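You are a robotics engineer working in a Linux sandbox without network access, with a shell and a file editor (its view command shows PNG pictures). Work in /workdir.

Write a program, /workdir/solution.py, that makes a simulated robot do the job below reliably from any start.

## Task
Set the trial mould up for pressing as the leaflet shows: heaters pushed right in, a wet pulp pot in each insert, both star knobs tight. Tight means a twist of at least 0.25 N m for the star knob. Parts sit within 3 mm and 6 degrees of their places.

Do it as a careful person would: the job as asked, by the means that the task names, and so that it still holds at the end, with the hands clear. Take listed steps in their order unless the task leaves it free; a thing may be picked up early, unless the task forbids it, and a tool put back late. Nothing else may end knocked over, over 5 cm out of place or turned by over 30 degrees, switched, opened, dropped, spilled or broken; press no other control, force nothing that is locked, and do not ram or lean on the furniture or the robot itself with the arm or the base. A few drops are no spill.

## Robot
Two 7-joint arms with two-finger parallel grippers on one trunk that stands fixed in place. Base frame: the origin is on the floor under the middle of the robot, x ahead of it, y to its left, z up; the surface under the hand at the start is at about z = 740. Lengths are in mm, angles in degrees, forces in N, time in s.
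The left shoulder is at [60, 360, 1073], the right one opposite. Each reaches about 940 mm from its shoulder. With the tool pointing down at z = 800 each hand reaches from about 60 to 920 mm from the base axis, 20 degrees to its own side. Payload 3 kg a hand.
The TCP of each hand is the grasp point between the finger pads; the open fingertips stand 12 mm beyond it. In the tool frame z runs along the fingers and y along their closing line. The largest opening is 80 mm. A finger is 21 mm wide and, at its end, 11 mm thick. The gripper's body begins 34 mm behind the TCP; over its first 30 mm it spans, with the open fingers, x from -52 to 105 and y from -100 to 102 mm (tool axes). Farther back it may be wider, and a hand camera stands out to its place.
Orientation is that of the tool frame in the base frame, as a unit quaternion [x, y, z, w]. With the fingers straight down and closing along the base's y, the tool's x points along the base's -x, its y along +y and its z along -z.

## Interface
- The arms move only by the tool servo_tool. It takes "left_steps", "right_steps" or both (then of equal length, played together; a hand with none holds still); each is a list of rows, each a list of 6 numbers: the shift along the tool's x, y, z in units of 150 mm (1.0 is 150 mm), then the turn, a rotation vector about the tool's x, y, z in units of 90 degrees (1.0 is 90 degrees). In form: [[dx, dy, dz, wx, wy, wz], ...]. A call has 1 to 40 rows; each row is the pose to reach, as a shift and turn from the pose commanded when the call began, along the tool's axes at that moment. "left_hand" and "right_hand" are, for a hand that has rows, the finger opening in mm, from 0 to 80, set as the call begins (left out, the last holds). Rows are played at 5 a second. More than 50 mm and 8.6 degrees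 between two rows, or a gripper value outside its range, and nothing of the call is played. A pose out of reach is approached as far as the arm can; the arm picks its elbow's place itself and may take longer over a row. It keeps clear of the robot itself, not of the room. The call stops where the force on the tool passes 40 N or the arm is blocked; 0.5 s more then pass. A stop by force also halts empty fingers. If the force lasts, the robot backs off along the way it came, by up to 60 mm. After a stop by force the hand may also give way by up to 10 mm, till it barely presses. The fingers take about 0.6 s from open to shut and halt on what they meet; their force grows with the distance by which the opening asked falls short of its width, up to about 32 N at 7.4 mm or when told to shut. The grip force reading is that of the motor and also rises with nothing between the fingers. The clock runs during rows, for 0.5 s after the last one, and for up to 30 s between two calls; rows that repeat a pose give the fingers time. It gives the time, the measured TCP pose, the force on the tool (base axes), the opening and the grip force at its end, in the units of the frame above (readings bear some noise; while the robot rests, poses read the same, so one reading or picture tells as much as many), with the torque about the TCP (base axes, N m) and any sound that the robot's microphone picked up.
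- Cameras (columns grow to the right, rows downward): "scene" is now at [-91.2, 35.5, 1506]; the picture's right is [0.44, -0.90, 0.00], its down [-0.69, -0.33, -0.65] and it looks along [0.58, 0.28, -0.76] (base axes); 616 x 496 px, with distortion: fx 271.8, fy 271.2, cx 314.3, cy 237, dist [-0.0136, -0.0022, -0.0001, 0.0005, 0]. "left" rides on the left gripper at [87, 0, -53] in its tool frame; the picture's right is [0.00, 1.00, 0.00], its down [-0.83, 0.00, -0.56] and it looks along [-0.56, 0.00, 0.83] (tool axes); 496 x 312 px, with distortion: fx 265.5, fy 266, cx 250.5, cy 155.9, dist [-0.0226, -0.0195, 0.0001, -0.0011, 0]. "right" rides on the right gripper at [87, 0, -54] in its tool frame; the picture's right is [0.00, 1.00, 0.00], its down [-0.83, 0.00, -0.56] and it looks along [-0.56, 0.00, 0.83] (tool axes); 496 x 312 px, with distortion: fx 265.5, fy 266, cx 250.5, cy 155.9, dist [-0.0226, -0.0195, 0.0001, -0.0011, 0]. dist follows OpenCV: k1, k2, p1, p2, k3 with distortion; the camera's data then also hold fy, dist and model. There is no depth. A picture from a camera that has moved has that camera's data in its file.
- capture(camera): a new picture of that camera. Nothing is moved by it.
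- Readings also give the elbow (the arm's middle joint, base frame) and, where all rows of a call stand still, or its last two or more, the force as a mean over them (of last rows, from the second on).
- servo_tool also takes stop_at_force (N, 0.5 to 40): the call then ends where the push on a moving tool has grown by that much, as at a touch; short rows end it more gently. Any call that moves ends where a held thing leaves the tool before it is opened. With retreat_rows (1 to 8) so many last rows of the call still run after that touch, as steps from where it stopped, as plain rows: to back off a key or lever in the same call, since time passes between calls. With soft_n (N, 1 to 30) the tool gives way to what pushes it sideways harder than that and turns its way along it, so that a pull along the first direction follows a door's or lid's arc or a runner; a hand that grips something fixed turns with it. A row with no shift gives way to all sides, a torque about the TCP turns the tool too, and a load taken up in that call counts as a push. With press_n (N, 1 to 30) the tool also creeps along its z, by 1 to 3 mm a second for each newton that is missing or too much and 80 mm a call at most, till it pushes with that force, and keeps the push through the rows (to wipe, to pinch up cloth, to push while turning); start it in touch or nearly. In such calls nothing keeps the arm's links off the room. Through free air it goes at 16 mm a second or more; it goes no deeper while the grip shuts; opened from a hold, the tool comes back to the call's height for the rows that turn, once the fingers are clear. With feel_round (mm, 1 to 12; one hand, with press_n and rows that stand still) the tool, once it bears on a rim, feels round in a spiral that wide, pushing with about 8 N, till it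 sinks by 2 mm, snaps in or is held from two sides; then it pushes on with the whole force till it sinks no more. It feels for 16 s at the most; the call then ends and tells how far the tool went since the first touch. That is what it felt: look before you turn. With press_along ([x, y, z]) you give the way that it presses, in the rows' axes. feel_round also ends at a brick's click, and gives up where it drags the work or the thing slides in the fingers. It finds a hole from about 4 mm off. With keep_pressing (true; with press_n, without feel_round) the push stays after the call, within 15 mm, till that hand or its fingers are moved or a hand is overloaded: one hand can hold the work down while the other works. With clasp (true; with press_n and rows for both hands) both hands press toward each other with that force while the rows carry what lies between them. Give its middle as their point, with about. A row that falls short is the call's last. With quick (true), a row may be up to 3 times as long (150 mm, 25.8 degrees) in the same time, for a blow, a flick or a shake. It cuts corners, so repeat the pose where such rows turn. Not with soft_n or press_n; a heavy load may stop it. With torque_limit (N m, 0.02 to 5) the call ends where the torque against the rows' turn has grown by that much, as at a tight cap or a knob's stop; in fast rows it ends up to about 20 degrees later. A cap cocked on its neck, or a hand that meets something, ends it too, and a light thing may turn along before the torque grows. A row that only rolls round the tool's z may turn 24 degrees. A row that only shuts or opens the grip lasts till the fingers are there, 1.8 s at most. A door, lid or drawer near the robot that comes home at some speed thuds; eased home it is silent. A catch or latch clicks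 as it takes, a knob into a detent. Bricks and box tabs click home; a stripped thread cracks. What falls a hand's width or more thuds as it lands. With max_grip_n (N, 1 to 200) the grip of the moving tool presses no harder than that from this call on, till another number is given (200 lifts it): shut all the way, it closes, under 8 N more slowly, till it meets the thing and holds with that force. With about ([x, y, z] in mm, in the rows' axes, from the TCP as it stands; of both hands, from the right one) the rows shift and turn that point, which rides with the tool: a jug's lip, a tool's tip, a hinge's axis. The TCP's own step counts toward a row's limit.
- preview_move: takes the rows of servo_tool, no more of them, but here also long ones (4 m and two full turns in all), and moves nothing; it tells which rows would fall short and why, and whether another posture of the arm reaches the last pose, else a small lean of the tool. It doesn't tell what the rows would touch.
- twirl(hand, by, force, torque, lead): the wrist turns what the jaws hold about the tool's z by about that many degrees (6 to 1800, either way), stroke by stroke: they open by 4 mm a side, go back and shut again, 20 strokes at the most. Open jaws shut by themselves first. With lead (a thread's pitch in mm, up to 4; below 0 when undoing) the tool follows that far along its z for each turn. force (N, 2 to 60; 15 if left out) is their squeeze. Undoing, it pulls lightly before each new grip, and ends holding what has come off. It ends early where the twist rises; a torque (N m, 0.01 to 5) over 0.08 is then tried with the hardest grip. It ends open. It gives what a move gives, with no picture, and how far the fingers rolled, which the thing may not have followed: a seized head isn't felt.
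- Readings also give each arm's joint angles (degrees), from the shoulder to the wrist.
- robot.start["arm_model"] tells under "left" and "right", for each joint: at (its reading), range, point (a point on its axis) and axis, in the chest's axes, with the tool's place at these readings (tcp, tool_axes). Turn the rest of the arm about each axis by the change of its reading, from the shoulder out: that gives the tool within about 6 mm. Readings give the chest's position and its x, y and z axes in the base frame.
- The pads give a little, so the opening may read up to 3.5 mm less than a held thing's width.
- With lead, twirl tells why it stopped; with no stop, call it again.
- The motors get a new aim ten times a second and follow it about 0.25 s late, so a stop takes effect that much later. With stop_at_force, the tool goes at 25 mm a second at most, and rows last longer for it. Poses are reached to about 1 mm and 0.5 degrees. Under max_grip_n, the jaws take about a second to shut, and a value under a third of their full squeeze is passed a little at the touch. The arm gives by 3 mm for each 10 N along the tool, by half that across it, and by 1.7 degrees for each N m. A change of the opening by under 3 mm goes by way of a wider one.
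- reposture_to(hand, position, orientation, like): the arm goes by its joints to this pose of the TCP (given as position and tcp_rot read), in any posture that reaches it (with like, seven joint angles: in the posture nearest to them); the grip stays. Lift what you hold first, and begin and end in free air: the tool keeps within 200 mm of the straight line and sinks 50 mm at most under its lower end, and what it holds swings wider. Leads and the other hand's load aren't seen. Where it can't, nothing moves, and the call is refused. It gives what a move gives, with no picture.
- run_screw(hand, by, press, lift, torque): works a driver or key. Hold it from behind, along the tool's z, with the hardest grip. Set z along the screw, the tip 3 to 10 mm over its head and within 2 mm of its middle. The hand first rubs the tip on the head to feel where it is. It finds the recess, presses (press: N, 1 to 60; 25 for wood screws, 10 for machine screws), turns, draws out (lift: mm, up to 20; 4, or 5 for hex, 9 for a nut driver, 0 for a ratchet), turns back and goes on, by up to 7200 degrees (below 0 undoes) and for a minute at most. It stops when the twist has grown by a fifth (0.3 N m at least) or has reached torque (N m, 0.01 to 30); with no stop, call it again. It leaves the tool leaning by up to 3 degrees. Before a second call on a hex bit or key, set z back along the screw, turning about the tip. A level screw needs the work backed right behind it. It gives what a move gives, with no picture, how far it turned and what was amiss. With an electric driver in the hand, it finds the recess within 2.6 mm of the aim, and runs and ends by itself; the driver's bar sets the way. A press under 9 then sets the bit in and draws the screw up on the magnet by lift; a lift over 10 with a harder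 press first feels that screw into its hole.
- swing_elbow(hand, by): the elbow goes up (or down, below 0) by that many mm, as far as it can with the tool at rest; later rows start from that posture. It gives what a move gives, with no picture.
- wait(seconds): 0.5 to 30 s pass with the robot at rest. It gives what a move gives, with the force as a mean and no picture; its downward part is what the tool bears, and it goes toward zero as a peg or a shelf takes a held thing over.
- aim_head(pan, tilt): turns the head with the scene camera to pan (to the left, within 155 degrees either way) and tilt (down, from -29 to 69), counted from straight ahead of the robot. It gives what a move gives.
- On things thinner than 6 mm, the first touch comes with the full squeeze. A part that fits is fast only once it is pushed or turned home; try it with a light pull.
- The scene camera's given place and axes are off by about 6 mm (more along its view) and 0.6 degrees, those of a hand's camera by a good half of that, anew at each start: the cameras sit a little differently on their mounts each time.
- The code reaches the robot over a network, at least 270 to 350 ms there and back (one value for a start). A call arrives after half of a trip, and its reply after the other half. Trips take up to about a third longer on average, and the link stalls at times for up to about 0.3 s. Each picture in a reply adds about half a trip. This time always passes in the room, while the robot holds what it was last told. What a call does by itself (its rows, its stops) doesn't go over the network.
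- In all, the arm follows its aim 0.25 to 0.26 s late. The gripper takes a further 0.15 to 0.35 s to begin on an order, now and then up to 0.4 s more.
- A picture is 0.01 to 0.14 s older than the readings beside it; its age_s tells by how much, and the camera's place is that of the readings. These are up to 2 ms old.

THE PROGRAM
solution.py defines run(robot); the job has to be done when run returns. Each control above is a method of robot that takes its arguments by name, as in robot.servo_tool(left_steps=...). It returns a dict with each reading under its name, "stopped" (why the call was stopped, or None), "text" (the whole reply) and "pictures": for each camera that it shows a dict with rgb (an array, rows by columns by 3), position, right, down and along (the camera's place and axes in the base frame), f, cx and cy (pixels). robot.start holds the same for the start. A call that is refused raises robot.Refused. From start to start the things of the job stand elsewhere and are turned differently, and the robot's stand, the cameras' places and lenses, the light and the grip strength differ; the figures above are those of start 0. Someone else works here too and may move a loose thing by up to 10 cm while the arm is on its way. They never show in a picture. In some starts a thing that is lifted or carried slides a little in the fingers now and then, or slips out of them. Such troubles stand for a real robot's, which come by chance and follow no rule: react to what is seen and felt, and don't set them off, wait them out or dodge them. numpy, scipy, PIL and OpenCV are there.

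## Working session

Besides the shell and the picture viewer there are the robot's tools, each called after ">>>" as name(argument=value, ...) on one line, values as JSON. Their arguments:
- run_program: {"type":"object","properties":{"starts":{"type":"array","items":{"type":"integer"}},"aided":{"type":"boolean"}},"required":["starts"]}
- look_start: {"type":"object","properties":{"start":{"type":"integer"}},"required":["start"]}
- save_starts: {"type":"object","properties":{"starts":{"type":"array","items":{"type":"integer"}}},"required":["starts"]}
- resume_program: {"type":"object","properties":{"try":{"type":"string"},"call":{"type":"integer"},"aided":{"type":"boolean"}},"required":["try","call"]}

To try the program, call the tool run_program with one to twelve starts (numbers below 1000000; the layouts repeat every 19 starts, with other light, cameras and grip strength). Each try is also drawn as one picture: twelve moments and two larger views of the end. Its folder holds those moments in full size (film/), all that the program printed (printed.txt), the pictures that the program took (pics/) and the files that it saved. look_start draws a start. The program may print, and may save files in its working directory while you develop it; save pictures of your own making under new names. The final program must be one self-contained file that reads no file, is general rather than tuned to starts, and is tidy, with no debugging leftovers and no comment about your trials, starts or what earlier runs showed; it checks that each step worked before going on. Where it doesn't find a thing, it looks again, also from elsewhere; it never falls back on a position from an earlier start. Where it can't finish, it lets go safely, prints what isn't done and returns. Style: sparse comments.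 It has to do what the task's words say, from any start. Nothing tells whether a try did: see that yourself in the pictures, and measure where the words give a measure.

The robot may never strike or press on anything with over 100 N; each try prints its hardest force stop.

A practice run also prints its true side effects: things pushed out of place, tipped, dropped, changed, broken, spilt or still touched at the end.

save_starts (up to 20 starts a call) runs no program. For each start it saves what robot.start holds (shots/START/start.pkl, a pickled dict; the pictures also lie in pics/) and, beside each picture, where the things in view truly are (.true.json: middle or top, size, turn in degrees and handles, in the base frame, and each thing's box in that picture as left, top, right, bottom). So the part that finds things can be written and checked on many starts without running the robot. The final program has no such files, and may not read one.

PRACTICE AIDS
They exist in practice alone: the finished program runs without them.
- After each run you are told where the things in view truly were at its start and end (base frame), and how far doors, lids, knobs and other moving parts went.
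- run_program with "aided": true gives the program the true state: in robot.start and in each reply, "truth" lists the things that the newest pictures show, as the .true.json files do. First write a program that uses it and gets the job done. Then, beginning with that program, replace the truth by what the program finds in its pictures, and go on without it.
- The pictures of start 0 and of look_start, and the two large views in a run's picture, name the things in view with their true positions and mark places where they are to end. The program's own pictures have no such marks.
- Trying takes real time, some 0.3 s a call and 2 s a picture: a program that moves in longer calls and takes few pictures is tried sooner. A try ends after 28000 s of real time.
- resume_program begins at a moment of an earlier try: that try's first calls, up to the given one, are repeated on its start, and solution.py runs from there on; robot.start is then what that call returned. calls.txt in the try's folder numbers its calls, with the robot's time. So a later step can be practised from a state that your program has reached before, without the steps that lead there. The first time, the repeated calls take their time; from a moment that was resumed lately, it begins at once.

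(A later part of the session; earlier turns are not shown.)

```bash
cd /workdir; cat src/d_find.py
```

```text
# ---------------------------------------------------------------- parts

@dataclass(frozen=True)
class Kind:
    name: str
    count: int
    radius: float         # half of what the fingers hold
    height: float
    grip: float           # TCP above the part's place
    opening: float
    flanks: tuple = ()    # straight runs of a turned part: from (along, radius) to (along, radius)
    arcs: tuple = ()      # (along, radius) of the edges round it
    rims: tuple = ()      # radii of the round edges on its top
    colours: tuple = ()   # (radius, colour) on its top
    body: tuple = ()      # (along, colour) of the middle of its coloured side


HEATER = Kind("heater", 3, 9, 9, 3.5, 36, ((-13, 8.87, 12.7, 8.87), (13, 6, 82, 6)),
              ((-8.14, 9.22), (-4.35, 9.22), (12.7, 8.87), (82.1, 5.5)))
SENSOR = Kind("sensor", 1, 7.5, 38, 28, 36, ((0, 3, 11, 3), (15, 7.4, 38, 7.4)), ((0, 2.8), (15, 7), (38, 6.8)),
              (6.8,), ((3.5, "green"),), (26.5, "green"))
INSERT = Kind("insert", 3, 26, 40, 30, 72, ((0, 26, 40, 26),), ((0, 25.6), (40, 25.6)),
              (20, 25.6), ((23, "brass"), (16, "brass")), (20, "brass"))
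POT = Kind("pot", 3, 24, 32, 31, 66, ((0, 14.3, 29, 20.7), (29, 24, 32, 24)), ((0, 14), (32, 24)),
           (18.4, 24), ((21.2, "pulp"),), (20, "beige"))
SLEEVE = Kind("sleeve", 2, 12.5, 36, 30, 45, ((0, 12.2, 36, 12.2),), ((0, 12), (36, 12)),
              (8.1, 12), ((10, "blue"),), (18, "blue"))
PLATE = Kind("punch plate", 1, 24, 0, -6.5, 62)
KNOB = Kind("star knob", 2, 19, 17, 14, 56, ((0, 19, 17, 19),), (), (4.4, 8.6), ((6.5, "brass"), (13, "black")))
ROUND = SENSOR, INSERT, POT, SLEEVE, KNOB

CRADLE_AXIS = 764.0
HEATER_RESTS = (CRADLE_AXIS, 0.0), (TABLE + 9, 2.0)  # height and pitch, in the cradle and on the table
PUNCHES, PUNCH_DEPTH, PUNCH_TIP = (-64, 0, 64), 39.0, 10.5


@dataclass(eq=False)
class Part:
    """`place` is a round part's foot, a heater's head, or the middle of the plate's top face."""
    kind: Kind
    place: np.ndarray
    yaw: float = 0.0
    pitch: float = 0.0
    roll: float = 0.0
    score: float = 1.0

    @property
    def axes(self):
        return Rotation.from_euler("ZYX", (self.yaw, self.pitch, self.roll), degrees=True).as_matrix()

    @property
    def axis(self):
        return self.axes[:, 2 if self.kind in ROUND else 0]

    @property
    def middle(self):
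        return self.place + self.axis * (self.kind.height / 2 if self.kind in ROUND else 0)

    @property
    def tipped(self):
        return self.axes[2, 2] < 0.85

    def rings(self, margin=0.0, spacing=100.0):
        u, v = (self.axes[:, :2] if self.kind in ROUND else self.axes[:, 1:]).T
        stations = [station for a, ra, b, rb in self.kind.flanks
                    for station in np.linspace((a - margin, ra), (b + margin, rb), int((b - a) / spacing) + 2)]
        return np.vstack([circle(self.place + along * self.axis, r + margin, 8 + 4 * int(r / 6), u, v)[0]
                          for along, r in stations])

    def solid(self, margin=0.0):
        """Points whose hull holds the part."""
        if self.kind is not PLATE:
            return self.rings(margin)
        x, y = 126 + margin, 24 + margin
        tips = corners((-77, -PUNCH_TIP, -PUNCH_DEPTH), (77, PUNCH_TIP, -PUNCH_DEPTH))
        return self.place + np.vstack([corners((-x, -y, -10 - margin), (x, y, margin)), tips]) @ self.axes.T

    def top(self):
        """Points all over the part's upper side."""
        if self.kind is HEATER or self.kind in ROUND and self.tipped:
            return self.rings(spacing=8)
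        if self.kind is PLATE:
            face = Grid(np.zeros(3), (126, 24), 6).points.reshape(-1, 3)
            tips = [circle(vec(x, 0, -PUNCH_DEPTH), PUNCH_TIP, 8)[0] for x in PUNCHES]
            points = np.vstack([face, face - 10 * EZ, *tips])
        else:
            points = np.vstack([circle(self.kind.height * EZ, r, int(1.5 * r) + 4)[0]
                                for r in np.arange(self.kind.radius, 0, -7)])
        return self.place + points @ self.axes.T

    def on_table(self):
        return replace(self, place=self.place + (TABLE - self.solid()[:, 2].min()) * EZ)


def distinct(parts, apart):
    kept = []
    for part in sorted(parts, key=lambda p: -p.score):
        if all(norm((part.middle - other.middle)[:2]) > apart for other in kept):
            kept.append(part)
    return kept


def field_of_view(view, z, step, reach=330):
    """A raster over what a picture shows of a level, out to `reach` from under the camera."""
    coarse = Grid(at_height(view.eye, z), reach, 10).points
    shown = coarse[view.sees(coarse) & (np.linalg.norm((coarse - view.eye)[..., :2], axis=-1) < reach)]
    low, high = (shown.min(0), shown.max(0)) if len(shown) else (coarse[0, 0], coarse[0, 0])
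    return Grid((low + high) / 2, (high - low)[:2] / 2 + 20, step)


def rim_edges(kind, foot):
    return join([circle(foot + kind.height * EZ, r, 16 + int(r)) for r in kind.rims])


def find_round(view, kind, foot=TABLE, around=None, span=20, least=0.68):
    """Upright parts of a kind with their foot at a given height."""
    top, step = foot + kind.height, 1.0 if kind.radius < 20 else 1.5
    grid = field_of_view(view, top, step) if around is None else Grid(at_height(around, top), span + 30, step)
    level = Level(view, grid)
    colour = np.mean([level.colour_score(circle(0, r, 16)[0], c) for r, c in kind.colours], axis=0)
    if colour.max() < 0.6:
        return []
    edge, seen = level.edge_score(*rim_edges(kind, np.zeros(3)))
    score = edge * np.minimum(colour / 0.8, 1) * (colour > 0.6) * (seen > 0.6) * np.sqrt(seen)
    parts = [Part(kind, at_height(grid.points[cell], foot), score=float(score[cell]))
             for cell in grid.peaks(score, least, 8)]
    return [p for p in distinct(parts, max(1.6 * kind.radius, 24)) if around is None or norm((p.place - around)[:2]) < span]


def refine_round(views, part):
    place, share, _ = fit_edges(views, lambda view, p: rim_edges(part.kind, at_height(p, part.place[2])),
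                                part.place[:2], 3.0, (3, 1.5))
    return Part(part.kind, at_height(place, part.place[2]), score=share)


def facing_frame(view, point, axis):
    """Across an axis as the camera sees it, and from the axis toward the camera."""
    side = np.cross(axis, view.eye - point)
    side /= norm(side)
    return side, np.cross(side, axis)


def outline(view, part, length=np.inf):
    """The edges of a turned part that lies on its side, up to a length along it."""
    kind, axis = part.kind, part.axis
    side, front = facing_frame(view, part.place, axis)
    distance, along = (view.eye - part.place) @ np.c_[front, axis]
    edges = []
    for (a, ra, b, rb), sign in product(kind.flanks, (-1, 1)):
        ahead = (ra + (rb - ra) * (along - a) / (b - a)) / distance
        if b < length:
            out = sign * np.sqrt(max(1 - ahead ** 2, 0)) * side + np.clip(ahead, -1, 1) * front
            edges.append(segment(part.place + (a + 1) * axis + ra * out, part.place + (b - 1) * axis + rb * out,
                                 min(14, int((b - a) / 2.5) + 1)))
    angles = np.radians(np.linspace(-60, 60, 9))[:, None]
    edges += [(part.place + station * axis + r * (np.cos(angles) * front + np.sin(angles) * side),
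               np.cos(angles) * side - np.sin(angles) * front) for station, r in kind.arcs if station < length]
    for r in kind.rims:
        points, tangents = circle(part.place + kind.height * axis, r, 12, side, front)
        edges.append((points, tangents * (along - kind.height > 0.3 * distance)))
    return join(edges)


def refine_lying(view, part, spread, length=np.inf, reaches=(3, 2, 1.5)):
    """Fits place, yaw and pitch, within the given uncertainties."""
    p, share, _ = fit_edges([view], lambda _, q: outline(view, Part(part.kind, q[:3], *q[3:]), length),
                            (*part.place, part.yaw, part.pitch), vec(*spread), reaches)
    return Part(part.kind, p[:3], *p[3:], score=share)


def blobs(view, mask, z, least, most):
    """The middle pixels of patches whose area, if they are at the height z, is within bounds."""
    _, _, stats, centres = cv2.connectedComponentsWithStats(mask * view.clear)
    for area, pixel in zip(stats[1:, cv2.CC_STAT_AREA], centres[1:]):
        distance = norm(view.on_level(pixel, z) - view.eye)
        if distance < 480 and least < area * (distance / view.focal[0]) ** 2 < most:
            yield pixel


def rate_heater(view, heater, length=np.inf):
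    score, seen = view.support(*outline(view, heater, length))
    front = facing_frame(view, heater.place, heater.axis)[1]
    tone = view.sample(view.tone, view.project(heater.place + 9 * front + vec(-6.3, 0, 4, 8)[:, None] * heater.axis))
    white = coloured(tone[1:], "pale") & (tone[1:, 0] > tone[0, 0] + 0.15)
    return float(score * seen * white.mean())


def find_heaters(view):
    """Heaters, by their red bands. Only from close by do their height and pitch show."""
    def guess(z, yaw, pitch=0.0):
        front = facing_frame(view, view.on_level(band, z + 6), heading(yaw))[1]
        heater = Part(HEATER, view.on_level(band, z + 7 * front[2]) - 7 * front + 6.3 * heading(yaw), yaw, pitch)
        return replace(heater, score=rate_heater(view, heater))

    found, redness = [], view.tone[..., 1]
    bands = coloured(view.tone, "red") & (redness > 0.6 * ndimage.maximum_filter(redness, 13))
    for band in blobs(view, bands, CRADLE_AXIS + 6, 12, 170):
        rough = max((guess(CRADLE_AXIS, yaw) for yaw in range(-180, 180, 6)), key=lambda heater: heater.score)
        if rough.score < 0.2:
            continue
        close = norm(rough.place - view.eye) < 185
        attitudes = product((749, 757, 765, 773), (-10, 0, 10)) if close else [(CRADLE_AXIS, 0)]
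        guesses = [max((guess(z, rough.yaw + yaw, pitch) for yaw in range(-9, 10, 3)), key=lambda heater: heater.score)
                   for z, pitch in attitudes]
        fits = [refine_lying(view, heater, (5, 5, 6, 4, 6) if close else (3, 3, 0.1, 3, 0.1))
                for heater in sorted(guesses, key=lambda heater: -heater.score)[:3]]
        best = max(fits, key=lambda heater: heater.score)
        for z, pitch in HEATER_RESTS if close else ():
            if abs(best.place[2] - z) < 4.5 and abs(best.pitch - pitch) < 4:
                place = view.on_level(view.project(best.place), z)
                best = refine_lying(view, Part(HEATER, place, best.yaw, pitch), (3, 3, 0.1, 3, 0.1))
        found.append(replace(best, score=rate_heater(view, best)))
    return distinct([heater for heater in found if heater.score > 0.35], 15)


def find_lying(view, kind):
    """Round parts that have fallen over on the table."""
    def rated(part):
        return replace(part, score=float(np.prod(view.support(*outline(view, part)))))

    def guess(yaw):
        part = Part(kind, np.zeros(3), yaw, 71.0 if kind is POT else 90.0).on_table()
        body = part.place + along * part.axis
        return rated(replace(part, place=part.place + view.on_level(pixel, body[2]) - body))

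    along, colour = kind.body
    found, area = [], 4 * kind.radius * (kind.height - along)
    mask = cv2.morphologyEx(coloured(view.tone, colour).astype(np.uint8), cv2.MORPH_CLOSE, np.ones((3, 3)))
    for pixel in blobs(view, mask, TABLE + kind.radius, 0.5 * area, 2.4 * area):
        guesses = [max(map(guess, range(yaw, yaw + 45, 5)), key=lambda part: part.score) for yaw in range(0, 360, 45)]
        fits = [rated(refine_lying(view, part, (4, 4, 0.1, 8, 0.1), reaches=(5, 3, 1.5)))
                for part in sorted(guesses, key=lambda part: -part.score)[:4]]
        DBG.log("lying", kind.name, [(round(f.yaw), round(f.score, 2)) for f in fits])  #DBG
        found.append(max(fits, key=lambda part: part.score))
    return [part for part in found if part.score > 0.5]


def plate_face():
    border = [segment((-122, y, 0), (122, y, 0), 24) for y in (-23.8, 23.8)]
    border += [segment((x, -21, 0), (x, 21, 0), 8) for x in (-125.7, 125.7)]
    marks = [circle(vec(x, 0, 0), r, 12) for x, r in ((-110, 8.3), (-64, 4.5), (0, 4.5), (64, 4.5), (110, 8.3))]
    return join(border), join(marks)


def plate_edges(view, p):
    axes = Part(PLATE, p[:3], *p[3:]).axes
    eye = (view.eye - p[:3]) @ axes
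    facing = eye / norm(eye)
    border, (marks, tangents) = plate_face()
    edges = [(border[0], border[1] * ((eye[2] > 0) | ((border[0] * eye)[:, 1:2] > 23.7 ** 2))),
             (marks, tangents * (facing[2] > 0.3))]
    for side in (-1, 1):
        lower, tangents = segment((-122, 23.8 * side, -10), (122, 23.8 * side, -10), 16)
        edges.append((lower, tangents * (facing[1] * side > 0.35)))
        for x in PUNCHES:
            out = side * heading(bearing(eye - x * EX) + 90)
            flank, tangents = segment(vec(x, 0, -20) + 15.3 * out, vec(x, 0, -34) + 12 * out, 6)
            rise = (-10 - flank[:, 2:]) / np.maximum(eye[2] - flank[:, 2:], 1e-3)
            past_slab = abs(flank[:, 1:2] + rise * (eye[1] - flank[:, 1:2])) > 25
            edges.append((flank, tangents * past_slab * (abs(eye[1]) > 1.8 * abs(eye[2]))))
    points, tangents = join(edges)
    return p[:3] + points @ axes.T, tangents @ axes.T


def match_pattern(level, pattern, inside, colour, yaws):
    """The best place and yaw on a level for a pattern of edges around a coloured area."""
    best = 0.0, None, None
    area = (coloured(level.tone, colour) * level.seen).sum() * level.grid.step ** 2
    for yaw in yaws if area > 1500 else ():
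        back = turn(yaw * EZ).T
        edge, seen = level.edge_score(pattern[0] @ back, pattern[1] @ back)
        score = edge * np.sqrt(seen) * (seen > 0.55) * level.colour_score(inside @ back, colour)
        cell = np.unravel_index(score.argmax(), score.shape)
        if score[cell] > best[0]:
            best = float(score[cell]), level.grid.points[cell], float(yaw)
    return best


def refine_plate(views, part):
    spread = vec(4, 4, 1, 3, 0.5, 2) if part.tipped else vec(4, 4, 4, 3, 2, 2)
    p, share, count = fit_edges(views, plate_edges, (*part.place, part.yaw, part.pitch, part.roll), spread, (4, 2.5, 1.5))
    return Part(PLATE, p[:3], *p[3:], score=share * min(1, count / 60))


def find_plate(views, keep_out):
    """The punch plate, lying on its punches or tipped onto a long edge; None if it isn't seen."""
    face = np.array([(x, y, 0) for x in range(-100, 101, 40) for y in (-15, 15)], float)
    rim = join([segment((-122, y, 0), (122, y, 0), 24) for y in (-4.6, 4.6)]
               + [segment((x, -3, 0), (x, 3, 0), 3) for x in (-126, 126)])
    for tipped in (False, True):
        pattern, inside = (rim, face[::2] * EX) if tipped else (join(plate_face()), face)
        guesses = []
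        for view in views:
            level = Level(view, field_of_view(view, 786.0 if tipped else 782.0, 2.5))
            for solid in keep_out:
                level.blank(view, solid)
            score, place, yaw = match_pattern(level, pattern, inside, "steel", np.arange(-90, 90, 2.5))
            if score > 0.25 and tipped:
                guesses += [Part(PLATE, place - 14 * heading(a + 90) - 20 * EZ, a, 0, 65, score) for a in (yaw, yaw + 180)]
            elif score > 0.25:
                guesses.append(Part(PLATE, place, yaw, score=score))
        plates = [refine_plate(views, guess) for guess in sorted(guesses, key=lambda g: -g.score)[:6]]
        DBG.log("plates", [(p.place.round(), round(p.score, 2), np.round([p.yaw, p.pitch, p.roll])) for p in plates])  #DBG
        best = max(plates, key=lambda plate: plate.score, default=None)
        if best and best.score > 0.6:
            return best
    return None


def misplacement(view, part):
    """How far from its place a picture shows a part; infinite if it isn't seen near there."""
    if part.kind is HEATER:
        drawn = [replace(part, place=part.place - out * part.axis) for out in np.arange(-2.0, 72.0)]
        best = max(drawn, key=lambda heater: rate_heater(view, heater, 13))
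        best = refine_lying(view, best, (2, 2, 0.1, 0.1, 0.1), 13)
        places = [best.place] if rate_heater(view, best, 13) > 0.4 else []
    elif part.kind is PLATE:
        plate = refine_plate([view], part)
        places = [plate.place] if plate.score > 0.6 and norm(rotvec(plate.axes @ part.axes.T)) < 4 else []
    else:
        places = [refine_round([view], found).place
                  for found in find_round(view, part.kind, part.place[2], part.place, least=0.38)]
    DBG.log("misplaced", part.kind.name, [place - part.place for place in places])  #DBG
    return min((norm(place - part.place) for place in places), default=np.inf)


# ---------------------------------------------------------------- the mould's base

BASE_TOP = 792.0
POCKETS, POSTS = (-64.0, 0.0, 64.0), (-110.0, 110.0)
# In the leaflet's order.
SEATS = {HEATER: [(-63.0, y, 764.0) for y in POCKETS], SENSOR: [(-38.0, -32.0, 781.0)],
         INSERT: [(0.0, y, 780.0) for y in POCKETS], POT: [(0.0, y, 794.0) for y in POCKETS],
         SLEEVE: [(0.0, y, BASE_TOP) for y in POSTS], PLATE: [(0.0, 0.0, 838.0)], KNOB: [(0.0, y, 838.0) for y in POSTS]}


def base_face(pockets):
    edges = [segment((x, -125, -0.7), (x, 125, -0.7), 24) for x in (-49.8, 49.8)]
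    edges += [segment((-46, y, -0.7), (46, y, -0.7), 12) for y in (-129.6, 129.6)]
    edges += [circle(vec(x, y, 0), 4.7, 16) for x in (-37, 37) for y in (-116, 116)]
    return join(edges + [circle(vec(0, y, 0), 27.1, 24) for y in pockets])


class Base:
    """The mould's base: x runs along the heater bores, y along the row of pockets."""

    def __init__(self, centre, yaw):
        self.centre, self.yaw = at_height(centre, 0), yaw
        self.fitted, self.seats = [], dict(SEATS)

    def next_seat(self, kind):
        return next(seat for seat in self.seats[kind] if (kind, seat) not in self.fitted)

    def put_off_lanes_near(self, points):
        self.seats[HEATER] = sorted(SEATS[HEATER], key=lambda seat: -sum(norm(self.point(*seat) - p) for p in points))

    def point(self, x, y, z):
        return self.centre + turn(self.yaw * EZ) @ vec(x, y, z)

    def local(self, point):
        return (point - self.centre) @ turn(self.yaw * EZ)

    def parts(self):
        return [Part(kind, self.point(*seat), yaw=self.yaw + 90 * (kind is PLATE)) for kind, seat in self.fitted]

    def solids(self, margin=0.0):
        """What stands on the base."""
        posts = [drum(self.point(0, y, BASE_TOP), 8 + margin, 55 + margin) for y in POSTS]
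        return posts + [part.solid(margin) for part in self.parts() if part.kind is not HEATER]

    def block(self, margin=0.0):
        box = corners((-54 - margin, -132 - margin, TABLE), (54 + margin, 132 + margin, BASE_TOP + margin))
        return np.array([self.point(*corner) for corner in box])

    def top(self):
        face = Grid(vec(0, 0, BASE_TOP), (52, 130), 6.5).points.reshape(-1, 3) @ turn(self.yaw * EZ).T + self.centre
        posts = [circle(self.point(0, y, z), r, 8)[0] for y in POSTS for z, r in ((815, 8), (834, 8), (847, 4))]
        return np.vstack([face, *posts, *(part.top() for part in self.parts())])

    def refit(self, views, reaches=(4, 2, 1.5)):
        """Corrects the pose from pictures; False where they don't show the base here."""
        face = base_face([y for y in POCKETS if not any(kind is INSERT and seat[1] == y for kind, seat in self.fitted)])
        masks = [view.clear.copy() for view in views]
        for view, mask in zip(views, masks):
            for solid in self.solids(2.5):
                view.paint(mask, solid)

        def model(view, p):
            back = turn(p[2] * EZ).T
            return face[0] @ back + vec(p[0], p[1], BASE_TOP + p[3]), face[1] @ back

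        p, share, count = fit_edges(views, model, (*self.centre[:2], self.yaw, 0), vec(5, 5, 2, 0.5), reaches, masks)
        DBG.log("base fit", p, round(share, 2), count)  #DBG
        if share < 0.6 or count < 35:
            return False
        shift, twist = vec(p[0], p[1], 0) - self.centre, p[2] - self.yaw
        weight = 1.0 if norm(shift) > 2.5 or abs(twist) > 1 else min(count / 280, 1.0)
        self.centre, self.yaw = self.centre + weight * shift, self.yaw + weight * twist
        return True


def find_base(views, pockets=POCKETS):
    """Candidates for the base's pose, the best first."""
    inside = np.array([(x, y, 0) for x in (-44, 44) for y in range(-100, 101, 25)], float)
    found = [match_pattern(Level(view, field_of_view(view, BASE_TOP, 2.5)), base_face(pockets), inside, "steel",
                           range(-45, 46, 3)) for view in views]
    return [(place, yaw) for score, place, yaw in sorted(found, key=lambda f: -f[0]) if score > 0.25]
```

```bash
cd /workdir; cat src/e_bench.py src/f_arm.py
```

```text
# ---------------------------------------------------------------- the bench

CLUTTER_HEIGHT = 30.0


def hand_boxes(opening, load=None, shut=False):
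    """The hand and its load, as boxes (low corner, high corner) in the tool's frame."""
    boxes = [((-33, -102, -300), (33, 102, -34)), ((-52, -80, -300), (62, 80, -38)),
             ((62, -62, -300), (85, 62, -38)), ((85, -42, -300), (108, 42, -38)), ((-62, -75, -300), (62, 75, -100))]
    for side, (outer, front) in product((-1, 1), ((14.5, 12), (21, -4), (27, -13))):
        low, high = sorted((side * opening / 2 * (not shut), side * (opening / 2 + outer)))
        boxes.append(((-10.5, low, -40), (10.5, high, front)))
    if load is not None:
        boxes.append((load.min(0), load.max(0)))
    return np.array(boxes, float)


def box_corners(boxes):
    return np.stack([boxes[:, ends, range(3)] for ends in product((0, 1), repeat=3)], 1)


def lowest(pose, boxes):
    return pose[2] + (box_corners(boxes) @ tool_axes(*pose[3:])[2]).min()


def clearance(cloud, pose, boxes):
    near = cloud[np.linalg.norm(cloud[:, :2] - pose[:2], axis=1) < 300]
    local = ((near - pose[:3]) @ tool_axes(*pose[3:]))[:, None]
    gaps = np.maximum(np.maximum(boxes[:, 0] - local, local - boxes[:, 1]), 0)
    return float(np.sqrt((gaps ** 2).sum(-1).min(initial=1e4)))


def passing_height(cloud, pose, boxes):
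    """The lowest TCP height at which the hand passes well over everything."""
    near = cloud[np.linalg.norm(cloud[:, :2] - pose[:2], axis=1) < 300]
    local = ((near - at_height(pose, 0)) @ turn(pose[3] * EZ))[:, None]
    solids = box_corners(boxes) @ tool_axes(0, *pose[4:]).T
    low, high = solids.min(1), solids.max(1)
    under = ((local[..., :2] > low[:, :2] - 16) & (local[..., :2] < high[:, :2] + 16)).all(-1)
    return max(TABLE + 70, ((local[..., 2] - low[:, 2] + 12) * under).max(initial=0))


class Bench:
    """What is known of the table: the base, loose parts, the leaflet, clutter and free room."""

    def __init__(self):
        self.grid = Grid(vec(640, 200, TABLE), (440, 760), 4)
        self.base, self.parts, self.leaflet = None, [], None
        self.free = np.zeros(self.grid.points.shape[:2], bool)
        self.clutter = self.wall = np.empty((0, 3))

    def loose(self, kind):
        return [part for part in self.parts if part.kind is kind]

    def left_to_fit(self, kind):
        return kind.count - sum(fitted is kind for fitted, _ in self.base.fitted)

    def beside_base(self, view):
        mask = view.clear.copy()
        for solid in [self.base.block(), *self.base.solids(1)]:
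            view.paint(mask, solid)
        return mask

    def detect(self, view, kind, lying=False):
        """Loose parts of a kind in one picture."""
        if not self.left_to_fit(kind):
            return []
        found = find_heaters(view) if kind is HEATER else (find_lying if lying else find_round)(view, kind)
        mask = self.beside_base(view)
        return [part for part in found if view.sees((part.middle + kind.height / 2 * EZ)[None], mask)[0]
                and not self.in_bore(part) and self.before_leaflet(part.place)]

    def in_bore(self, part):
        x, y, _ = self.base.local(part.place + 70 * part.axis)
        return part.kind is HEATER and abs(x) < 54 and abs(y) < 132

    def before_leaflet(self, point):
        if self.leaflet is None:
            return True
        depth, side, _ = (point - self.leaflet[0]) @ turn(self.leaflet[1] * EZ)
        return depth < 0 or abs(side) > 210

    def locate_base(self, views):
        if self.base and self.base.refit(views, (5, 3, 1.5)):
            return True
        for place, yaw in find_base(views, () if self.base and self.left_to_fit(INSERT) < INSERT.count else POCKETS):
            base = Base(place, yaw)
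            if self.base:
                base.fitted, base.seats = self.base.fitted, self.base.seats
            if base.refit(views, (5, 3, 1.5)):
                self.base = base
                return True
        return False

    def gather(self, views, kind, near=None):
        """A kind's parts in the pictures; fallen ones are sought where too few stand, or none at a given place."""
        apart = max(1.6 * kind.radius, 24)
        found = distinct([part for view in views for part in self.detect(view, kind)], apart)
        enough = (len(found) >= self.left_to_fit(kind) if near is None
                  else any(norm(part.middle - near) < apart for part in found))
        if kind.body and not enough:
            fallen = distinct([part for view in views for part in self.detect(view, kind, lying=True)], apart)
            found += [part for part in fallen if all(norm(part.middle - other.middle) > apart for other in found)]
        return found[:self.left_to_fit(kind)]

    def rebuild(self, views):
        """Takes everything in afresh from pictures of the whole table."""
        points = self.grid.points
        seen = np.array([view.sees(points) for view in views])
        tones = np.array([view.sample(view.tone, view.project(points)) for view in views])
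        self.free = (seen & coloured(tones, "table")).any(0)
        self.find_leaflet((seen & coloured(tones, "pale")).any(0) & ~self.free)
        self.parts = [part for kind in (HEATER, *ROUND) for part in self.gather(views, kind)]
        if self.left_to_fit(PLATE):
            plate = find_plate(views, [self.base.block(3)])
            self.parts += [plate] * bool(plate)
        busy = np.zeros_like(self.free)
        for view in views:
            mask = view.clear.copy()
            for solid in [self.base.block(5), *self.base.solids(5), *(p.solid(5) for p in self.parts + self.base.parts())]:
                view.paint(mask, solid)
            busy |= view.sees(points, mask)
        labels, _ = ndimage.label(ndimage.binary_opening(self.free, iterations=2))
        largest = labels == np.bincount(labels[labels > 0]).argmax()
        table = np.zeros(largest.shape, np.uint8)
        cv2.fillConvexPoly(table, cv2.convexHull(cv2.findNonZero(largest.astype(np.uint8))), 1)
        self.free &= table > 0
        busy = ndimage.binary_opening(busy & ~self.free & ndimage.binary_erosion(table, iterations=3))
        self.clutter = points[busy] + CLUTTER_HEIGHT * EZ

    def find_leaflet(self, white):
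        """The leaflet stands like a tent: a long white foot with free table before and beside it."""
        sheet = Grid(vec(35, 0, 0), (25, 200), 25).points.reshape(-1, 3)
        front = segment((-8, -210, 0), (-8, 210, 0), 16)[0]
        sides = np.array([(x, y, 0) for x in (10, 30) for y in (-220, 220)], float)
        best = 1.3
        for yaw in range(-44, 45, 2):
            back = turn(yaw * EZ).T
            score = sum(weight * self.grid.total(field.astype(np.float32), offsets @ back) / len(offsets)
                        for weight, field, offsets in ((1, white, sheet), (1, self.free, front), (0.3, self.free, sides)))
            cell = np.unravel_index(score.argmax(), score.shape)
            if score[cell] > best:
                best, self.leaflet = score[cell], (self.grid.points[cell], yaw)
        DBG.log("leaflet", self.leaflet, best)  #DBG
        if self.leaflet:
            face = [(z / 2.75 - 3, y, z) for z in range(0, 271, 10) for y in range(-216, 217, 12)]
            rear = [(193 - x, y, z) for x, y, z in face[::2]]
            self.wall = self.leaflet[0] + np.array(face + rear) @ turn(self.leaflet[1] * EZ).T

    def update(self, view, sought):
        """Takes in the loose parts of one picture; returns those of the sought part's kind."""
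        mask, shown = self.beside_base(view), {}
        for kind in (HEATER, *ROUND):
            shown[kind] = self.gather([view], kind, sought.middle) if kind is sought.kind else self.detect(view, kind)
        if sought.kind is PLATE:
            plate = refine_plate([view], sought)
            plate = plate if plate.score > 0.6 else find_plate([view], [self.base.block(3)])
            shown[PLATE] = [plate] * bool(plate)
        for kind, found in shown.items():
            others = [p for p in self.loose(kind) if all(norm((p.middle - f.middle)[:2]) > 22 for f in found)]
            others.sort(key=lambda part: view.sees(part.top(), mask).mean())
            self.parts = [p for p in self.parts if p.kind is not kind] + (found + others)[:self.left_to_fit(kind)]
        return [part for part in shown[sought.kind] if part in self.parts]

    def cloud(self, without=None, clutter=True):
        """Points on top of everything that the hand could meet."""
        return np.vstack([self.base.top(), self.wall, self.clutter[:len(self.clutter) * clutter],
                          *(part.top() for part in self.parts if part is not without)])

    def route(self, start, end, boxes, step):
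        """Poses from above `start` to above `end`, low but over everything."""
        cloud, options = self.cloud(), []
        for gap in (None, 40, 110, 170) if self.leaflet else (None,):
            stops = [start, end]
            if gap:
                back = heading(self.leaflet[1])
                stops[1:1] = [shifted(pose, -back * max(0, (pose[:3] - self.leaflet[0]) @ back + gap)) for pose in stops]
            stops = np.array(stops)
            steps = np.diff(stops, axis=0)
            marks = np.r_[0, np.cumsum(np.maximum(np.linalg.norm(steps[:, :2], axis=1),
                                                  step / 7 * np.linalg.norm(steps[:, 3:], axis=1)) + 1e-3)]
            way = np.linspace(0, marks[-1], int(marks[-1] / step) + 2)
            poses = np.column_stack([np.interp(way, marks, column) for column in stops.T])
            need = np.array([passing_height(cloud, pose, boxes) for pose in poses])
            need[[0, -1]] = np.maximum(need[[0, -1]], stops[[0, -1], 2])
            z = (need - 0.9 * np.abs(way[:, None] - way)).max(1)
            poses[:, 2] = np.minimum(np.maximum.accumulate(z), np.maximum.accumulate(z[::-1])[::-1])
            options.append((poses[:, 2].max() + 0.1 * marks[-1], len(options), poses))
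            if poses[:, 2].max() < max(start[2], end[2], 905) + 1:
                break
        return min(options)[2]

    def take(self, part):
        self.parts.remove(part)
        if part.kind in ROUND or part.tipped:
            cells = np.rint((part.solid(8) - self.grid.points[0, 0])[:, 1::-1] / self.grid.step).astype(np.int32)
            self.free = cv2.fillConvexPoly(self.free.astype(np.uint8), cv2.convexHull(cells), 1) > 0

    def is_free(self, points):
        cells = np.rint((points - self.grid.points[0, 0])[:, :2] / self.grid.step).astype(int)
        return self.free[tuple(np.clip(cells, 0, np.array(self.free.shape) - 1).T)].all()

    def free_spots(self, radius, near):
        """Places on open table away from the base and its heater lanes, the nearest first."""
        points = self.grid.points[::4, ::4]
        room = ndimage.distance_transform_edt(self.free)[::4, ::4] * self.grid.step
        x, y, _ = np.moveaxis(np.abs(self.base.local(points) + 55 * EX), -1, 0)
        spots = points[(room > radius + 26) & ((x > 150 + radius) | (y > 170 + radius))]
        for part in self.parts:
            gaps = np.linalg.norm(spots[:, None, :2] - part.top()[:, :2], axis=2).min(1, initial=np.inf)
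            spots = spots[gaps > radius + 36]
        return spots[np.argsort(np.linalg.norm(spots - near, axis=1))]


# ---------------------------------------------------------------- arms

class Setback(Exception):
    """A step went wrong in a way that a fresh look and another try may mend."""


@dataclass(eq=False)
class Grasp:
    """A way to hold a part: the tool's pose, and the lean and roll at which the part then is as in its seat."""
    part: Part
    pose: np.ndarray
    level: float
    bank: float = 0.0

    @property
    def by_edge(self):
        return abs(self.bank) > 45

    @property
    def width(self):
        return 11.0 if self.by_edge else 2 * self.part.kind.radius

    @property
    def opening(self):
        return 28.0 if self.by_edge else self.part.kind.opening

    @property
    def offset(self):
        """The part's place in the tool's frame; the fingers centre it."""
        x, y, z = (self.part.place - self.pose[:3]) @ tool_axes(*self.pose[3:])
        return vec(x, 5 * np.sign(self.bank), 29.5) if self.by_edge else vec(x, y * (self.bank != 0), z)

    @property
    def solid(self):
        return (self.carried(self.pose).solid() - self.pose[:3]) @ tool_axes(*self.pose[3:])

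    @property
    def approach(self):
        return shifted(self.pose, -(70 if self.part.kind is PLATE else 48) * tool_axes(*self.pose[3:])[:, 2])

    @property
    def upright_lean(self):
        """The lean at which the part can be left on the table as it is in its seat, or None."""
        lean = float(np.clip(self.level, -56, 28))
        return lean if abs(lean - self.level) < (3 if self.part.kind is SENSOR else 13) else None

    def resembles(self, pose):
        change = self.pose - pose
        return norm(change[:3]) < 12 and abs(wrap(change[3], 180)) < 25 and norm(change[4:]) < 6

    def placing(self, place, *angles):
        """The tool's pose that puts the part's place there."""
        return np.r_[place - tool_axes(*angles) @ self.offset, angles]

    def carried(self, pose):
        """The part with the tool at a pose."""
        twist = self.part.yaw - self.pose[3] if self.part.kind not in ROUND else 0.0
        tilt = vec(self.level - pose[4], pose[5] - self.bank) * np.cos(np.radians(twist))
        return Part(self.part.kind, pose[:3] + tool_axes(*pose[3:]) @ self.offset, pose[3] + twist, *tilt)

    def roll_over(self, pose):
        """From a pose with the tilted plate's punches on the table: the pose in which the hand is past it
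        after drawing it upright, and the plate on its punches."""
        tilted = self.carried(pose)
        plate = replace(tilted, roll=0.0)
        plate.place = tilted.place + (tilted.axes - plate.axes) @ vec(0, -PUNCH_TIP, -PUNCH_DEPTH)
        return shifted(pose, 56 * plate.axes[:, 1] - 3 * EZ), plate


class Arm:
    """One arm, with the pose last commanded; its yaw isn't wrapped."""

    def __init__(self, robot, name):
        self.robot, self.name = robot, name
        self.side = 1 if name == "left" else -1
        self.shoulder = vec(60, 360 * self.side, 1073)
        self.reply = robot.start
        self.mount, self.tint = NOMINAL_MOUNT, np.zeros(3)
        self.load = None
        self.adopt_reading()

    def reading(self, key):
        return self.reply[f"{self.name}_{key}"]

    @property
    def measured(self):
        return vec(*self.reading("position")), Rotation.from_quat(self.reading("tcp_rot")).as_matrix()

    @property
    def position(self):
        return self.pose[:3]

    @property
    def axes(self):
        return tool_axes(*self.pose[3:])

    @property
    def width(self):
        return self.reading("gripper_width")

    def adopt_reading(self):
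        position, axes = self.measured
        self.pose = np.r_[position, tool_angles(axes)]
        wrist = bearing(position - self.shoulder) + self.side * self.reading("joint angles")[6]
        self.pose[3] = wrist + wrap(self.pose[3] - wrist)
        self.anchored = False

    def spare_reach(self, point, *angles):
        fingers = tool_axes(*angles)[:, 2] if angles else -EZ
        flange = point - 210 * fingers - self.shoulder
        outward = flange - (flange @ fingers) * fingers
        return 700 - norm(flange - 88 * outward / norm(outward))

    def middle_yaw(self, point):
        """The yaw in the middle of the wrist's roll."""
        return bearing(point[:3] - self.shoulder) - 45 * self.side

    def unwound(self, pose):
        middle = self.middle_yaw(pose)
        return np.r_[pose[:3], middle + wrap(pose[3] - middle), pose[4:]]

    def strain(self, pose):
        """A cost that grows toward the limits of the arm's reach and its wrist's roll, and near the trunk."""
        spare, roll = self.spare_reach(pose[:3], *pose[3:]), abs(pose[3] - self.middle_yaw(pose)) + norm(pose[4:]) / 2
        if not 0 < spare < 545 or roll > 154:
            return np.inf
        flange_x = pose[0] - 210 * tool_axes(*pose[3:])[0, 2]
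        return (max(0, 40 - spare, spare - 490) + max(0, roll - 120) + max(0, 240 - flange_x)) / 4

    def rows(self, poses):
        back = self.axes.T
        return [[*(back @ (pose[:3] - self.position) / 150), *(rotvec(back @ tool_axes(*pose[3:])) / 90)] for pose in poses]

    def took(self, reply, pose):
        """Notes a move's reply; returns why the move didn't end at its pose, or None."""
        self.reply, self.pose = reply, np.array(pose)
        DBG.move(self)  #DBG
        position, axes = self.measured
        short = norm(position - self.position) > 9 or norm(rotvec(axes @ self.axes.T)) > 5
        if reply["stopped"] or short or "out of reach" in reply["text"]:
            self.adopt_reading()
        self.check_load()
        return reply["stopped"] or ("it fell short" if short else None)

    def play(self, poses, opening=None, **options):
        """Plays poses as rows and returns why they were stopped, or None."""
        if opening is not None and abs(opening - self.width) > 2:
            options[f"{self.name}_hand"] = float(opening)
        while len(poses):
            # A row's turn counts from the call's first pose, so a call stays under half a turn.
            count = next((i for i, pose in enumerate(poses) if i == 40 or norm((pose - self.pose)[3:]) > 165), len(poses))
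            batch, poses = poses[:count], poses[count:]
            reply = self.robot.servo_tool(**{f"{self.name}_steps": self.rows(batch)}, **options)
            stopped = self.took(reply, batch[-1])
            options.pop(f"{self.name}_hand", None)
            if "press_n" in options or "soft_n" in options:
                self.adopt_reading()
            if stopped:
                return stopped
        return None

    def check_load(self):
        if self.load and (self.width < self.load.width - 9 or "left the tool" in self.reply["text"]):
            kind, self.load = self.load.part.kind, None
            raise Setback(f"the {kind.name} slipped from the fingers")

    def move(self, poses, opening=None):
        stopped = self.play(poses, opening)
        if stopped:
            raise Setback(f"the {self.name} arm stopped: {stopped}")

    def line(self, goal, step=45.0, eased=True, start=None):
        """Poses along a straight line to a pose or a point."""
        start = self.pose if start is None else start
        way = np.r_[goal, start[len(goal):]] - start
        count = max(1, int(np.ceil(max(norm(way[:3]) / step, norm(way[3:]) / 7.2) * (1.5 if eased else 1))))
        share = np.arange(1, count + 1)[:, None] / count
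        return list(start + way * (share * share * (3 - 2 * share) if eased else share))

    def glide(self, goal, step=20.0):
        self.move(self.line(goal, step))

    def rise(self, z):
        if z > self.pose[2]:
            self.glide(at_height(self.pose, z), 30)

    def touch(self, goal, force, slow=0.0):
        """Goes toward a point, the last `slow` mm of the way slowly; True if the hand met something."""
        start, way = self.pose, goal[:3] - self.position
        brake = shifted(start, way * max(0, 1 - slow / norm(way)))
        rows = self.line(brake, 4.5, False) * (slow < norm(way)) + self.line(goal[:3], 1.6, False, brake) * (slow > 0)
        stopped = self.play(rows, stop_at_force=force)
        if stopped and "as was asked" in stopped:
            self.pose = shifted(start, way * ((self.position - start[:3]) @ way) / (way @ way))
        return bool(stopped)

    def set_fingers(self, opening, **options):
        self.play([self.pose] * 3, opening, **options)

    def grip(self, grasp):
        """Shuts the fingers on a part; False, with them open again, if it isn't between them."""
        self.play([self.pose] * 4, 0, max_grip_n=8 if grasp.part.kind is POT else 200)
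        if -7 < self.width - grasp.width < 3:
            self.load = replace(grasp, pose=np.r_[self.best_position(), self.pose[3:]])
            return True
        self.set_fingers(grasp.opening)
        return False

    def release(self):
        grasp, self.load = self.load, None
        self.set_fingers(min(grasp.opening, 66))

    def anchor(self):
        """Makes the commanded pose exactly known again; high up, also brings a drifted elbow back."""
        joints, outward = vec(*self.reading("joint angles")), bearing(self.position - self.shoulder)
        if self.pose[2] > 885 and abs(joints[2]) > 20:
            upright = vec(-self.side * outward, joints[1] * np.cos(np.radians(joints[2])), 0, joints[3], 0, joints[5],
                          self.side * (self.pose[3] - outward))
            joints += (upright - joints) * min(1, 40 / abs(joints[2]))
        elif self.anchored:
            return
        try:
            reply = self.robot.reposture_to(hand=self.name, position=self.position.tolist(), like=joints.tolist(),
                                            orientation=Rotation.from_matrix(self.axes).as_quat().tolist())
        except self.robot.Refused:
            return
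        self.anchored = True
        self.took(reply, self.pose)

    def best_position(self):
        """Both the reading and the aim tell where the tool is."""
        error = self.measured[0] - self.position
        return self.position + error * (0.7 if self.anchored and norm(error) < 4 else 1.0)

    def look(self):
        picture = self.robot.capture(camera=self.name)
        DBG.picture(self, picture)  #DBG
        axes = turn((0.7 if self.anchored else 1.0) * rotvec(self.measured[1] @ self.axes.T)) @ self.axes
        view = View(picture["pictures"][self.name], self.best_position(), axes, self.width, self.mount)
        view.set_tint(self.tint)
        return view
```

```bash
cd /workdir; sed -n 1,270p src/g_job.py
```

```text
# ---------------------------------------------------------------- handling

# The right camera's x, y, z, the lean and the opening; the left one goes 600 mm beside it.
SURVEY = ((350, -250, 1070, -34, 80), (470, -250, 1070, -24, 20), (580, -250, 1100, -14, 80),
          (580, 50, 1100, -14, 20), (470, 50, 1070, -24, 80), (350, 50, 1070, -34, 20))
SURVEY_SHIFTS = vec(0, 0, 0), vec(-20, 90, 0), vec(-10, -90, 0)
PARKED = {"left": vec(392, 650, 980, 0, 0, 0), "right": vec(400, -500, 980, 0, 0, 0)}
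PAD = np.array([((-9, 0, PAD_BACK), (9, 0, PAD_TIP))])
DETOUR = 60.0


def edge_grasps(plate):
    """Ways to pinch the upper edge of a tipped plate over its middle punch, which turns it parallel to the pads."""
    for sign, skew in product((1, -1), (0, 25)):
        axes = plate.axes @ tool_axes(90 - 90 * sign, 0, sign * (skew - 90))
        pose = np.r_[plate.place + plate.axes @ vec(0, 24, -5) - (5 - skew / 7) * axes[:, 2], tool_angles(axes)]
        yield skew, Grasp(plate, pose, 0, -90 * sign)


def grasps(part):
    """Ways to take a part, each with a cost of its own."""
    kind = part.kind
    if kind is PLATE and part.tipped:
        yield from edge_grasps(part)
        return
    if kind is PLATE:
        ways = product((0, 180), (0,), (0, -18, 18), (0, -15, 15, -30, 30))
    elif kind is HEATER:
        ways = product((0, 180), (0, 12, 24), (0, -12, 12, -22, 22), (0,))
    elif part.tipped:
        ways = [(90 - 90 * sign, lean + sign * part.pitch, 0, kind.height - 6) for sign in (1, -1) for lean in (-50, 0, 24)]
    else:
        ways = product(range(0, 360, 10), (0, 12, 24), (0,), (kind.grip,))
    for twist, level, roll, along in ways:
        axes, target = part.axes @ tool_axes(twist, level, roll), part.place + along * part.axis
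        if kind is PLATE:
            target += (kind.grip + abs(roll) / 4) * part.axes[:, 2]
        pose = np.r_[target - kind.grip * axes[:, 2] * (kind is HEATER), tool_angles(axes)]
        pose[2] += max(0, TABLE + 1.5 - lowest(pose, hand_boxes(kind.opening)))
        if lowest(pose, PAD) < target[2] - 2:
            grasp = Grasp(part, pose, level, roll * (kind is PLATE))
            cost = DETOUR * (grasp.upright_lean is None and abs(level) > 45) if part.tipped else level
            yield cost + (abs(along) if kind is PLATE else 1.5 * abs(roll)), grasp


class Handler:
    """Looks over the bench, and takes parts up and puts them down."""

    def __init__(self, robot):
        self.robot, self.bench = robot, Bench()
        self.arms = Arm(robot, "left"), Arm(robot, "right")
        self.calibrated, self.surveys, self.failed_grasps = False, 0, []

    @property
    def base(self):
        return self.bench.base

    def travel(self, arm, pose, opening=None):
        """Up, across over everything, and down to a pose."""
        arm.anchor()
        pose = arm.unwound(pose)
        boxes = hand_boxes(max(arm.width, opening or 0), arm.load and arm.load.solid, shut=True)
        route = self.bench.route(arm.pose, pose, boxes, 18 if arm.load else 26)
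        arm.move(arm.line(route[0], 25) + list(route[1:]) + arm.line(pose, 28, start=route[-1]), opening)

    def park(self, arm):
        if norm(arm.pose - PARKED[arm.name]) > 20:
            self.travel(arm, PARKED[arm.name])

    def engage(self, arm):
        for other in self.arms:
            if other is not arm:
                self.park(other)
        return arm

    def handier_arm(self, point):
        return self.engage(min(self.arms, key=lambda arm: abs(arm.spare_reach(point) - 300)))

    def survey(self):
        """Takes in the whole table, each time from other places."""
        for arm in self.arms:
            arm.anchor()
            if self.base:
                self.park(arm)
        views, shift = {arm: [] for arm in self.arms}, SURVEY_SHIFTS[self.surveys % len(SURVEY_SHIFTS)]
        self.surveys += 1
        for x, y, z, lean, opening in SURVEY:
            right = np.r_[vec(x, y, z) + shift - tool_axes(0, lean) @ NOMINAL_MOUNT[0], 0, lean, 0]
            goals = shifted(right, 600 * EY), right
            paths = [arm.line(goal) for arm, goal in zip(self.arms, goals)]
            count = max(4, *map(len, paths)) + 2
            rows = {f"{arm.name}_steps": arm.rows((path + path[-1:] * count)[:count]) for arm, path in zip(self.arms, paths)}
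            reply = self.robot.servo_tool(left_hand=opening, right_hand=opening, **rows)
            for arm, goal in zip(self.arms, goals):
                arm.took(reply, goal)
                views[arm].append(arm.look())
        if not self.calibrated:
            self.calibrate(views)
        views = sum(views.values(), [])
        if not self.bench.locate_base(views):
            raise Setback("the mould's base isn't seen")
        self.bench.rebuild(views)
        DBG.bench(self.bench)  #DBG

    def calibrate(self, views):
        mounts = {arm: calibrate(views[arm]) for arm in self.arms}
        if not all(mounts.values()):
            raise Setback("the fingers aren't seen clearly")
        for arm, mount in mounts.items():
            for view in views[arm]:
                view.place(mount)
            arm.mount, arm.tint = mount, table_tint(views[arm])
            for view in views[arm]:
                view.set_tint(arm.tint)
        self.calibrated = True

    def work_yaw(self, arm, kind):
        return self.base.yaw - 90 * arm.side * (kind is not HEATER)

    def seating(self, arm, grasp):
        """The tool's pose with the part in its next seat, or None if this hold allows none."""
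        kind = grasp.part.kind
        place, yaw = self.base.point(*self.base.next_seat(kind)), self.work_yaw(arm, kind)
        if grasp.level == grasp.bank == 0 and not (kind is HEATER and abs(wrap(grasp.part.yaw - grasp.pose[3])) > 90):
            pose = arm.unwound(grasp.placing(place, yaw, 0, 0))
            return pose if arm.strain(pose) < 8 else None
        if kind is not SENSOR or abs(grasp.level) > 70:
            return None
        cloud, boxes = self.bench.cloud(grasp.part), hand_boxes(kind.opening)
        poses = [arm.unwound(grasp.placing(place, yaw + twist, grasp.level, 0)) for twist in range(0, 360, 15)]
        rooms = [(min(clearance(cloud, shifted(pose, 10 * EZ), boxes), 14) - arm.strain(pose), pose)
                 for pose in poses if arm.strain(pose) < 4]
        room, pose = max(rooms, key=lambda option: option[0], default=(0, None))
        return pose if room > 9 else None

    def best_grasp(self, parts, settled=False):
        """Cost, arm and grasp of the best way to take one of the parts; a settled hand would rather stay."""
        options = []
        for part in parts:
            kind = part.kind
            cloud = self.bench.cloud(part, clutter=kind in ROUND)
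            for cost, grasp in grasps(part):
                room = clearance(cloud, grasp.pose, hand_boxes(grasp.opening))
                cost += 30 * max(0, 7 - room) + 3 * max(0, 14 - room) + 40 * sum(map(grasp.resembles, self.failed_grasps))
                for arm in self.arms:
                    held = replace(grasp, pose=arm.unwound(grasp.pose))
                    change = held.approach - arm.pose
                    effort = (max(arm.strain(held.pose), arm.strain(held.approach)) + norm(change[:3]) / 150
                              + abs(held.pose[3] - self.work_yaw(arm, kind)) / 30 + settled * min(norm(change), 25))
                    if effort < np.inf:
                        options.append((cost + effort, arm, held))
        options.sort(key=lambda option: option[0])
        for cost, arm, grasp in options:
            if cost > options[0][0] + DETOUR:
                break
            if self.seating(arm, grasp) is not None:
                return cost, arm, grasp
        return (options[0][0] + DETOUR, *options[0][1:]) if options else (np.inf, None, None)

    def sight(self, arm, part):
        """The part as a look from close by shows it, or one from higher up."""
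        close = arm.pose
        for lift in (0, 110):
            arm.rise(close[2] + lift)
            view = arm.look()
            shown = self.bench.update(view, part)
            if shown:
                break
        else:
            raise Setback(f"the {part.kind.name} isn't where it was")
        seen = min(shown, key=lambda other: norm(other.middle - part.middle))
        if part.kind in ROUND and not seen.tipped:
            seen.place = refine_round([view], seen).place
        if lift and norm(seen.middle - part.middle) < 8:
            arm.glide(close)
        DBG.log("sight", part.kind.name, seen.place, seen.place - part.place, round(seen.score, 2), np.array([seen.yaw, seen.pitch, seen.roll]))  #DBG
        seen.pitch, seen.roll = (angle * (abs(angle) > 1.5) for angle in (seen.pitch, seen.roll))
        return seen

    def pick(self, parts):
        """Takes up one of the parts; returns the arm that holds it."""
        settled = False
        for _ in range(12):
            cost, arm, grasp = self.best_grasp(parts, settled)
            if not grasp:
                raise Setback(f"the {parts[0].kind.name} is out of reach")
            DBG.log("grasp", arm.name, grasp.part.kind.name, grasp.pose, grasp.level, round(cost))  #DBG
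            change = grasp.approach - arm.pose
            if not settled or norm(change[:3]) > 12 or norm(change[3:]) > 8:
                self.travel(self.engage(arm), grasp.approach, grasp.opening)
                parts, settled = [self.sight(arm, grasp.part)], True
                continue
            arm.move(arm.line(grasp.approach + 0.2 * (grasp.pose - grasp.approach), 10), grasp.opening)
            arm.touch(grasp.pose, 6)
            if norm(arm.position - grasp.pose[:3]) < 6.5 and arm.grip(grasp):
                self.bench.take(grasp.part)
                arm.look()  #DBG
                return arm
            DBG.setback("grasp failed")  #DBG
            self.failed_grasps.append(grasp.pose)
            arm.glide(grasp.approach)
            settled = False
        raise Setback(f"the {parts[0].kind.name} can't be taken up")

    def resting_place(self, arm):
        """A pose for putting the held part on free table, from where it is best taken up again; and the part there."""
        grasp, options = arm.load, []
        tilt = grasp.pose[4] if grasp.upright_lean is None else grasp.upright_lean, np.clip(grasp.bank, -43, 43)
        cloud, boxes = self.bench.cloud(), hand_boxes(grasp.opening, grasp.solid)
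        near = at_height(0.7 * self.base.centre + 0.3 * arm.position, TABLE)
        for spot, twist in product(self.bench.free_spots(grasp.part.kind.radius, near)[::5], (0, 45, -45, 90, -90, 135, -135, 180)):
            part = grasp.carried(np.r_[spot, arm.pose[3] + twist, tilt]).on_table()
            pose = arm.unwound(grasp.placing(part.place, arm.pose[3] + twist, *tilt))
            if arm.strain(pose) > 3 or not self.bench.is_free(part.top()):
                continue
            over, part = grasp.roll_over(pose) if grasp.by_edge else (pose, part)
            if all(arm.strain(p) < 3 and clearance(cloud, p, boxes) > 12 for p in (pose, over)):
                part = part if part.tipped else replace(part, pitch=0.0, roll=0.0).on_table()
                options.append((self.best_grasp([part])[0], len(options), pose, part))
                if options[-1][0] < 20 + DETOUR * part.tipped * (part.kind is not SENSOR) or len(options) == 60:
                    break
        if not options:
            raise Setback("there is no free room on the table")
        return min(options)[2:]

    def set_down(self, arm):
        pose, part = self.resting_place(arm)
        DBG.log("set down", part.kind.name, pose, part.place, part.yaw, part.pitch)  #DBG
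        self.travel(arm, shifted(pose, 18 * EZ))
        arm.touch(shifted(pose, -6 * EZ), 3, slow=12)
        if arm.load.by_edge:
            # Pressed onto the table so that it doesn't slide, the plate rolls upright in a light pinch.
            past, arm.load = arm.load.roll_over(arm.pose)[0], None
            arm.glide(shifted(arm.pose, -6 * EZ))
            arm.look()  #DBG
            arm.play(arm.line(at_height((arm.pose + past) / 2, arm.pose[2]), 3, False), 0, max_grip_n=2)
            arm.look()  #DBG
            arm.play(arm.line(past, 3, False), 16)
            arm.look()  #DBG
            arm.glide(past)
        else:
            arm.release()
        self.bench.parts.append(part)
        arm.glide(arm.position - 36 * arm.axes[:, 2] + 12 * EZ)
        return part

    def fetch(self, parts):
        """Takes up a part in a hold that allows seating it, by way of the table if need be."""
        for _ in range(4):
            arm = self.pick(parts)
            if self.seating(arm, arm.load) is not None:
                return arm
            parts = [self.set_down(arm)]
        raise Setback(f"the {parts[0].kind.name} can't be brought to its seat")


# ---------------------------------------------------------------- the job

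LANE_START = -142.0
LEAD_IN = {SENSOR: 20, INSERT: 21, POT: 35, SLEEVE: 64, PLATE: 36, KNOB: 18}
TOLERANCE = 3.0
VIEWPOINTS = (0, 0), (25, 25), (-15, -30)
# Yaw and lean with which a heater's tip tries its bore; it may sit askew in the fingers.
POKES = sorted(((1.5 * i, 1.6 * (k + i % 2 / 2)) for i in range(-2, 3) for k in range(-5, 6)),
               key=lambda poke: np.hypot(1.9 * poke[0], poke[1] - 0.2))[:22]


class Job(Handler):
    def view_base(self, arm, kind, y, shift=(0, 0)):
        x, y, z = (-75, y / 2, 895) if kind is HEATER else (0, y + 35 * arm.side, 915)
```

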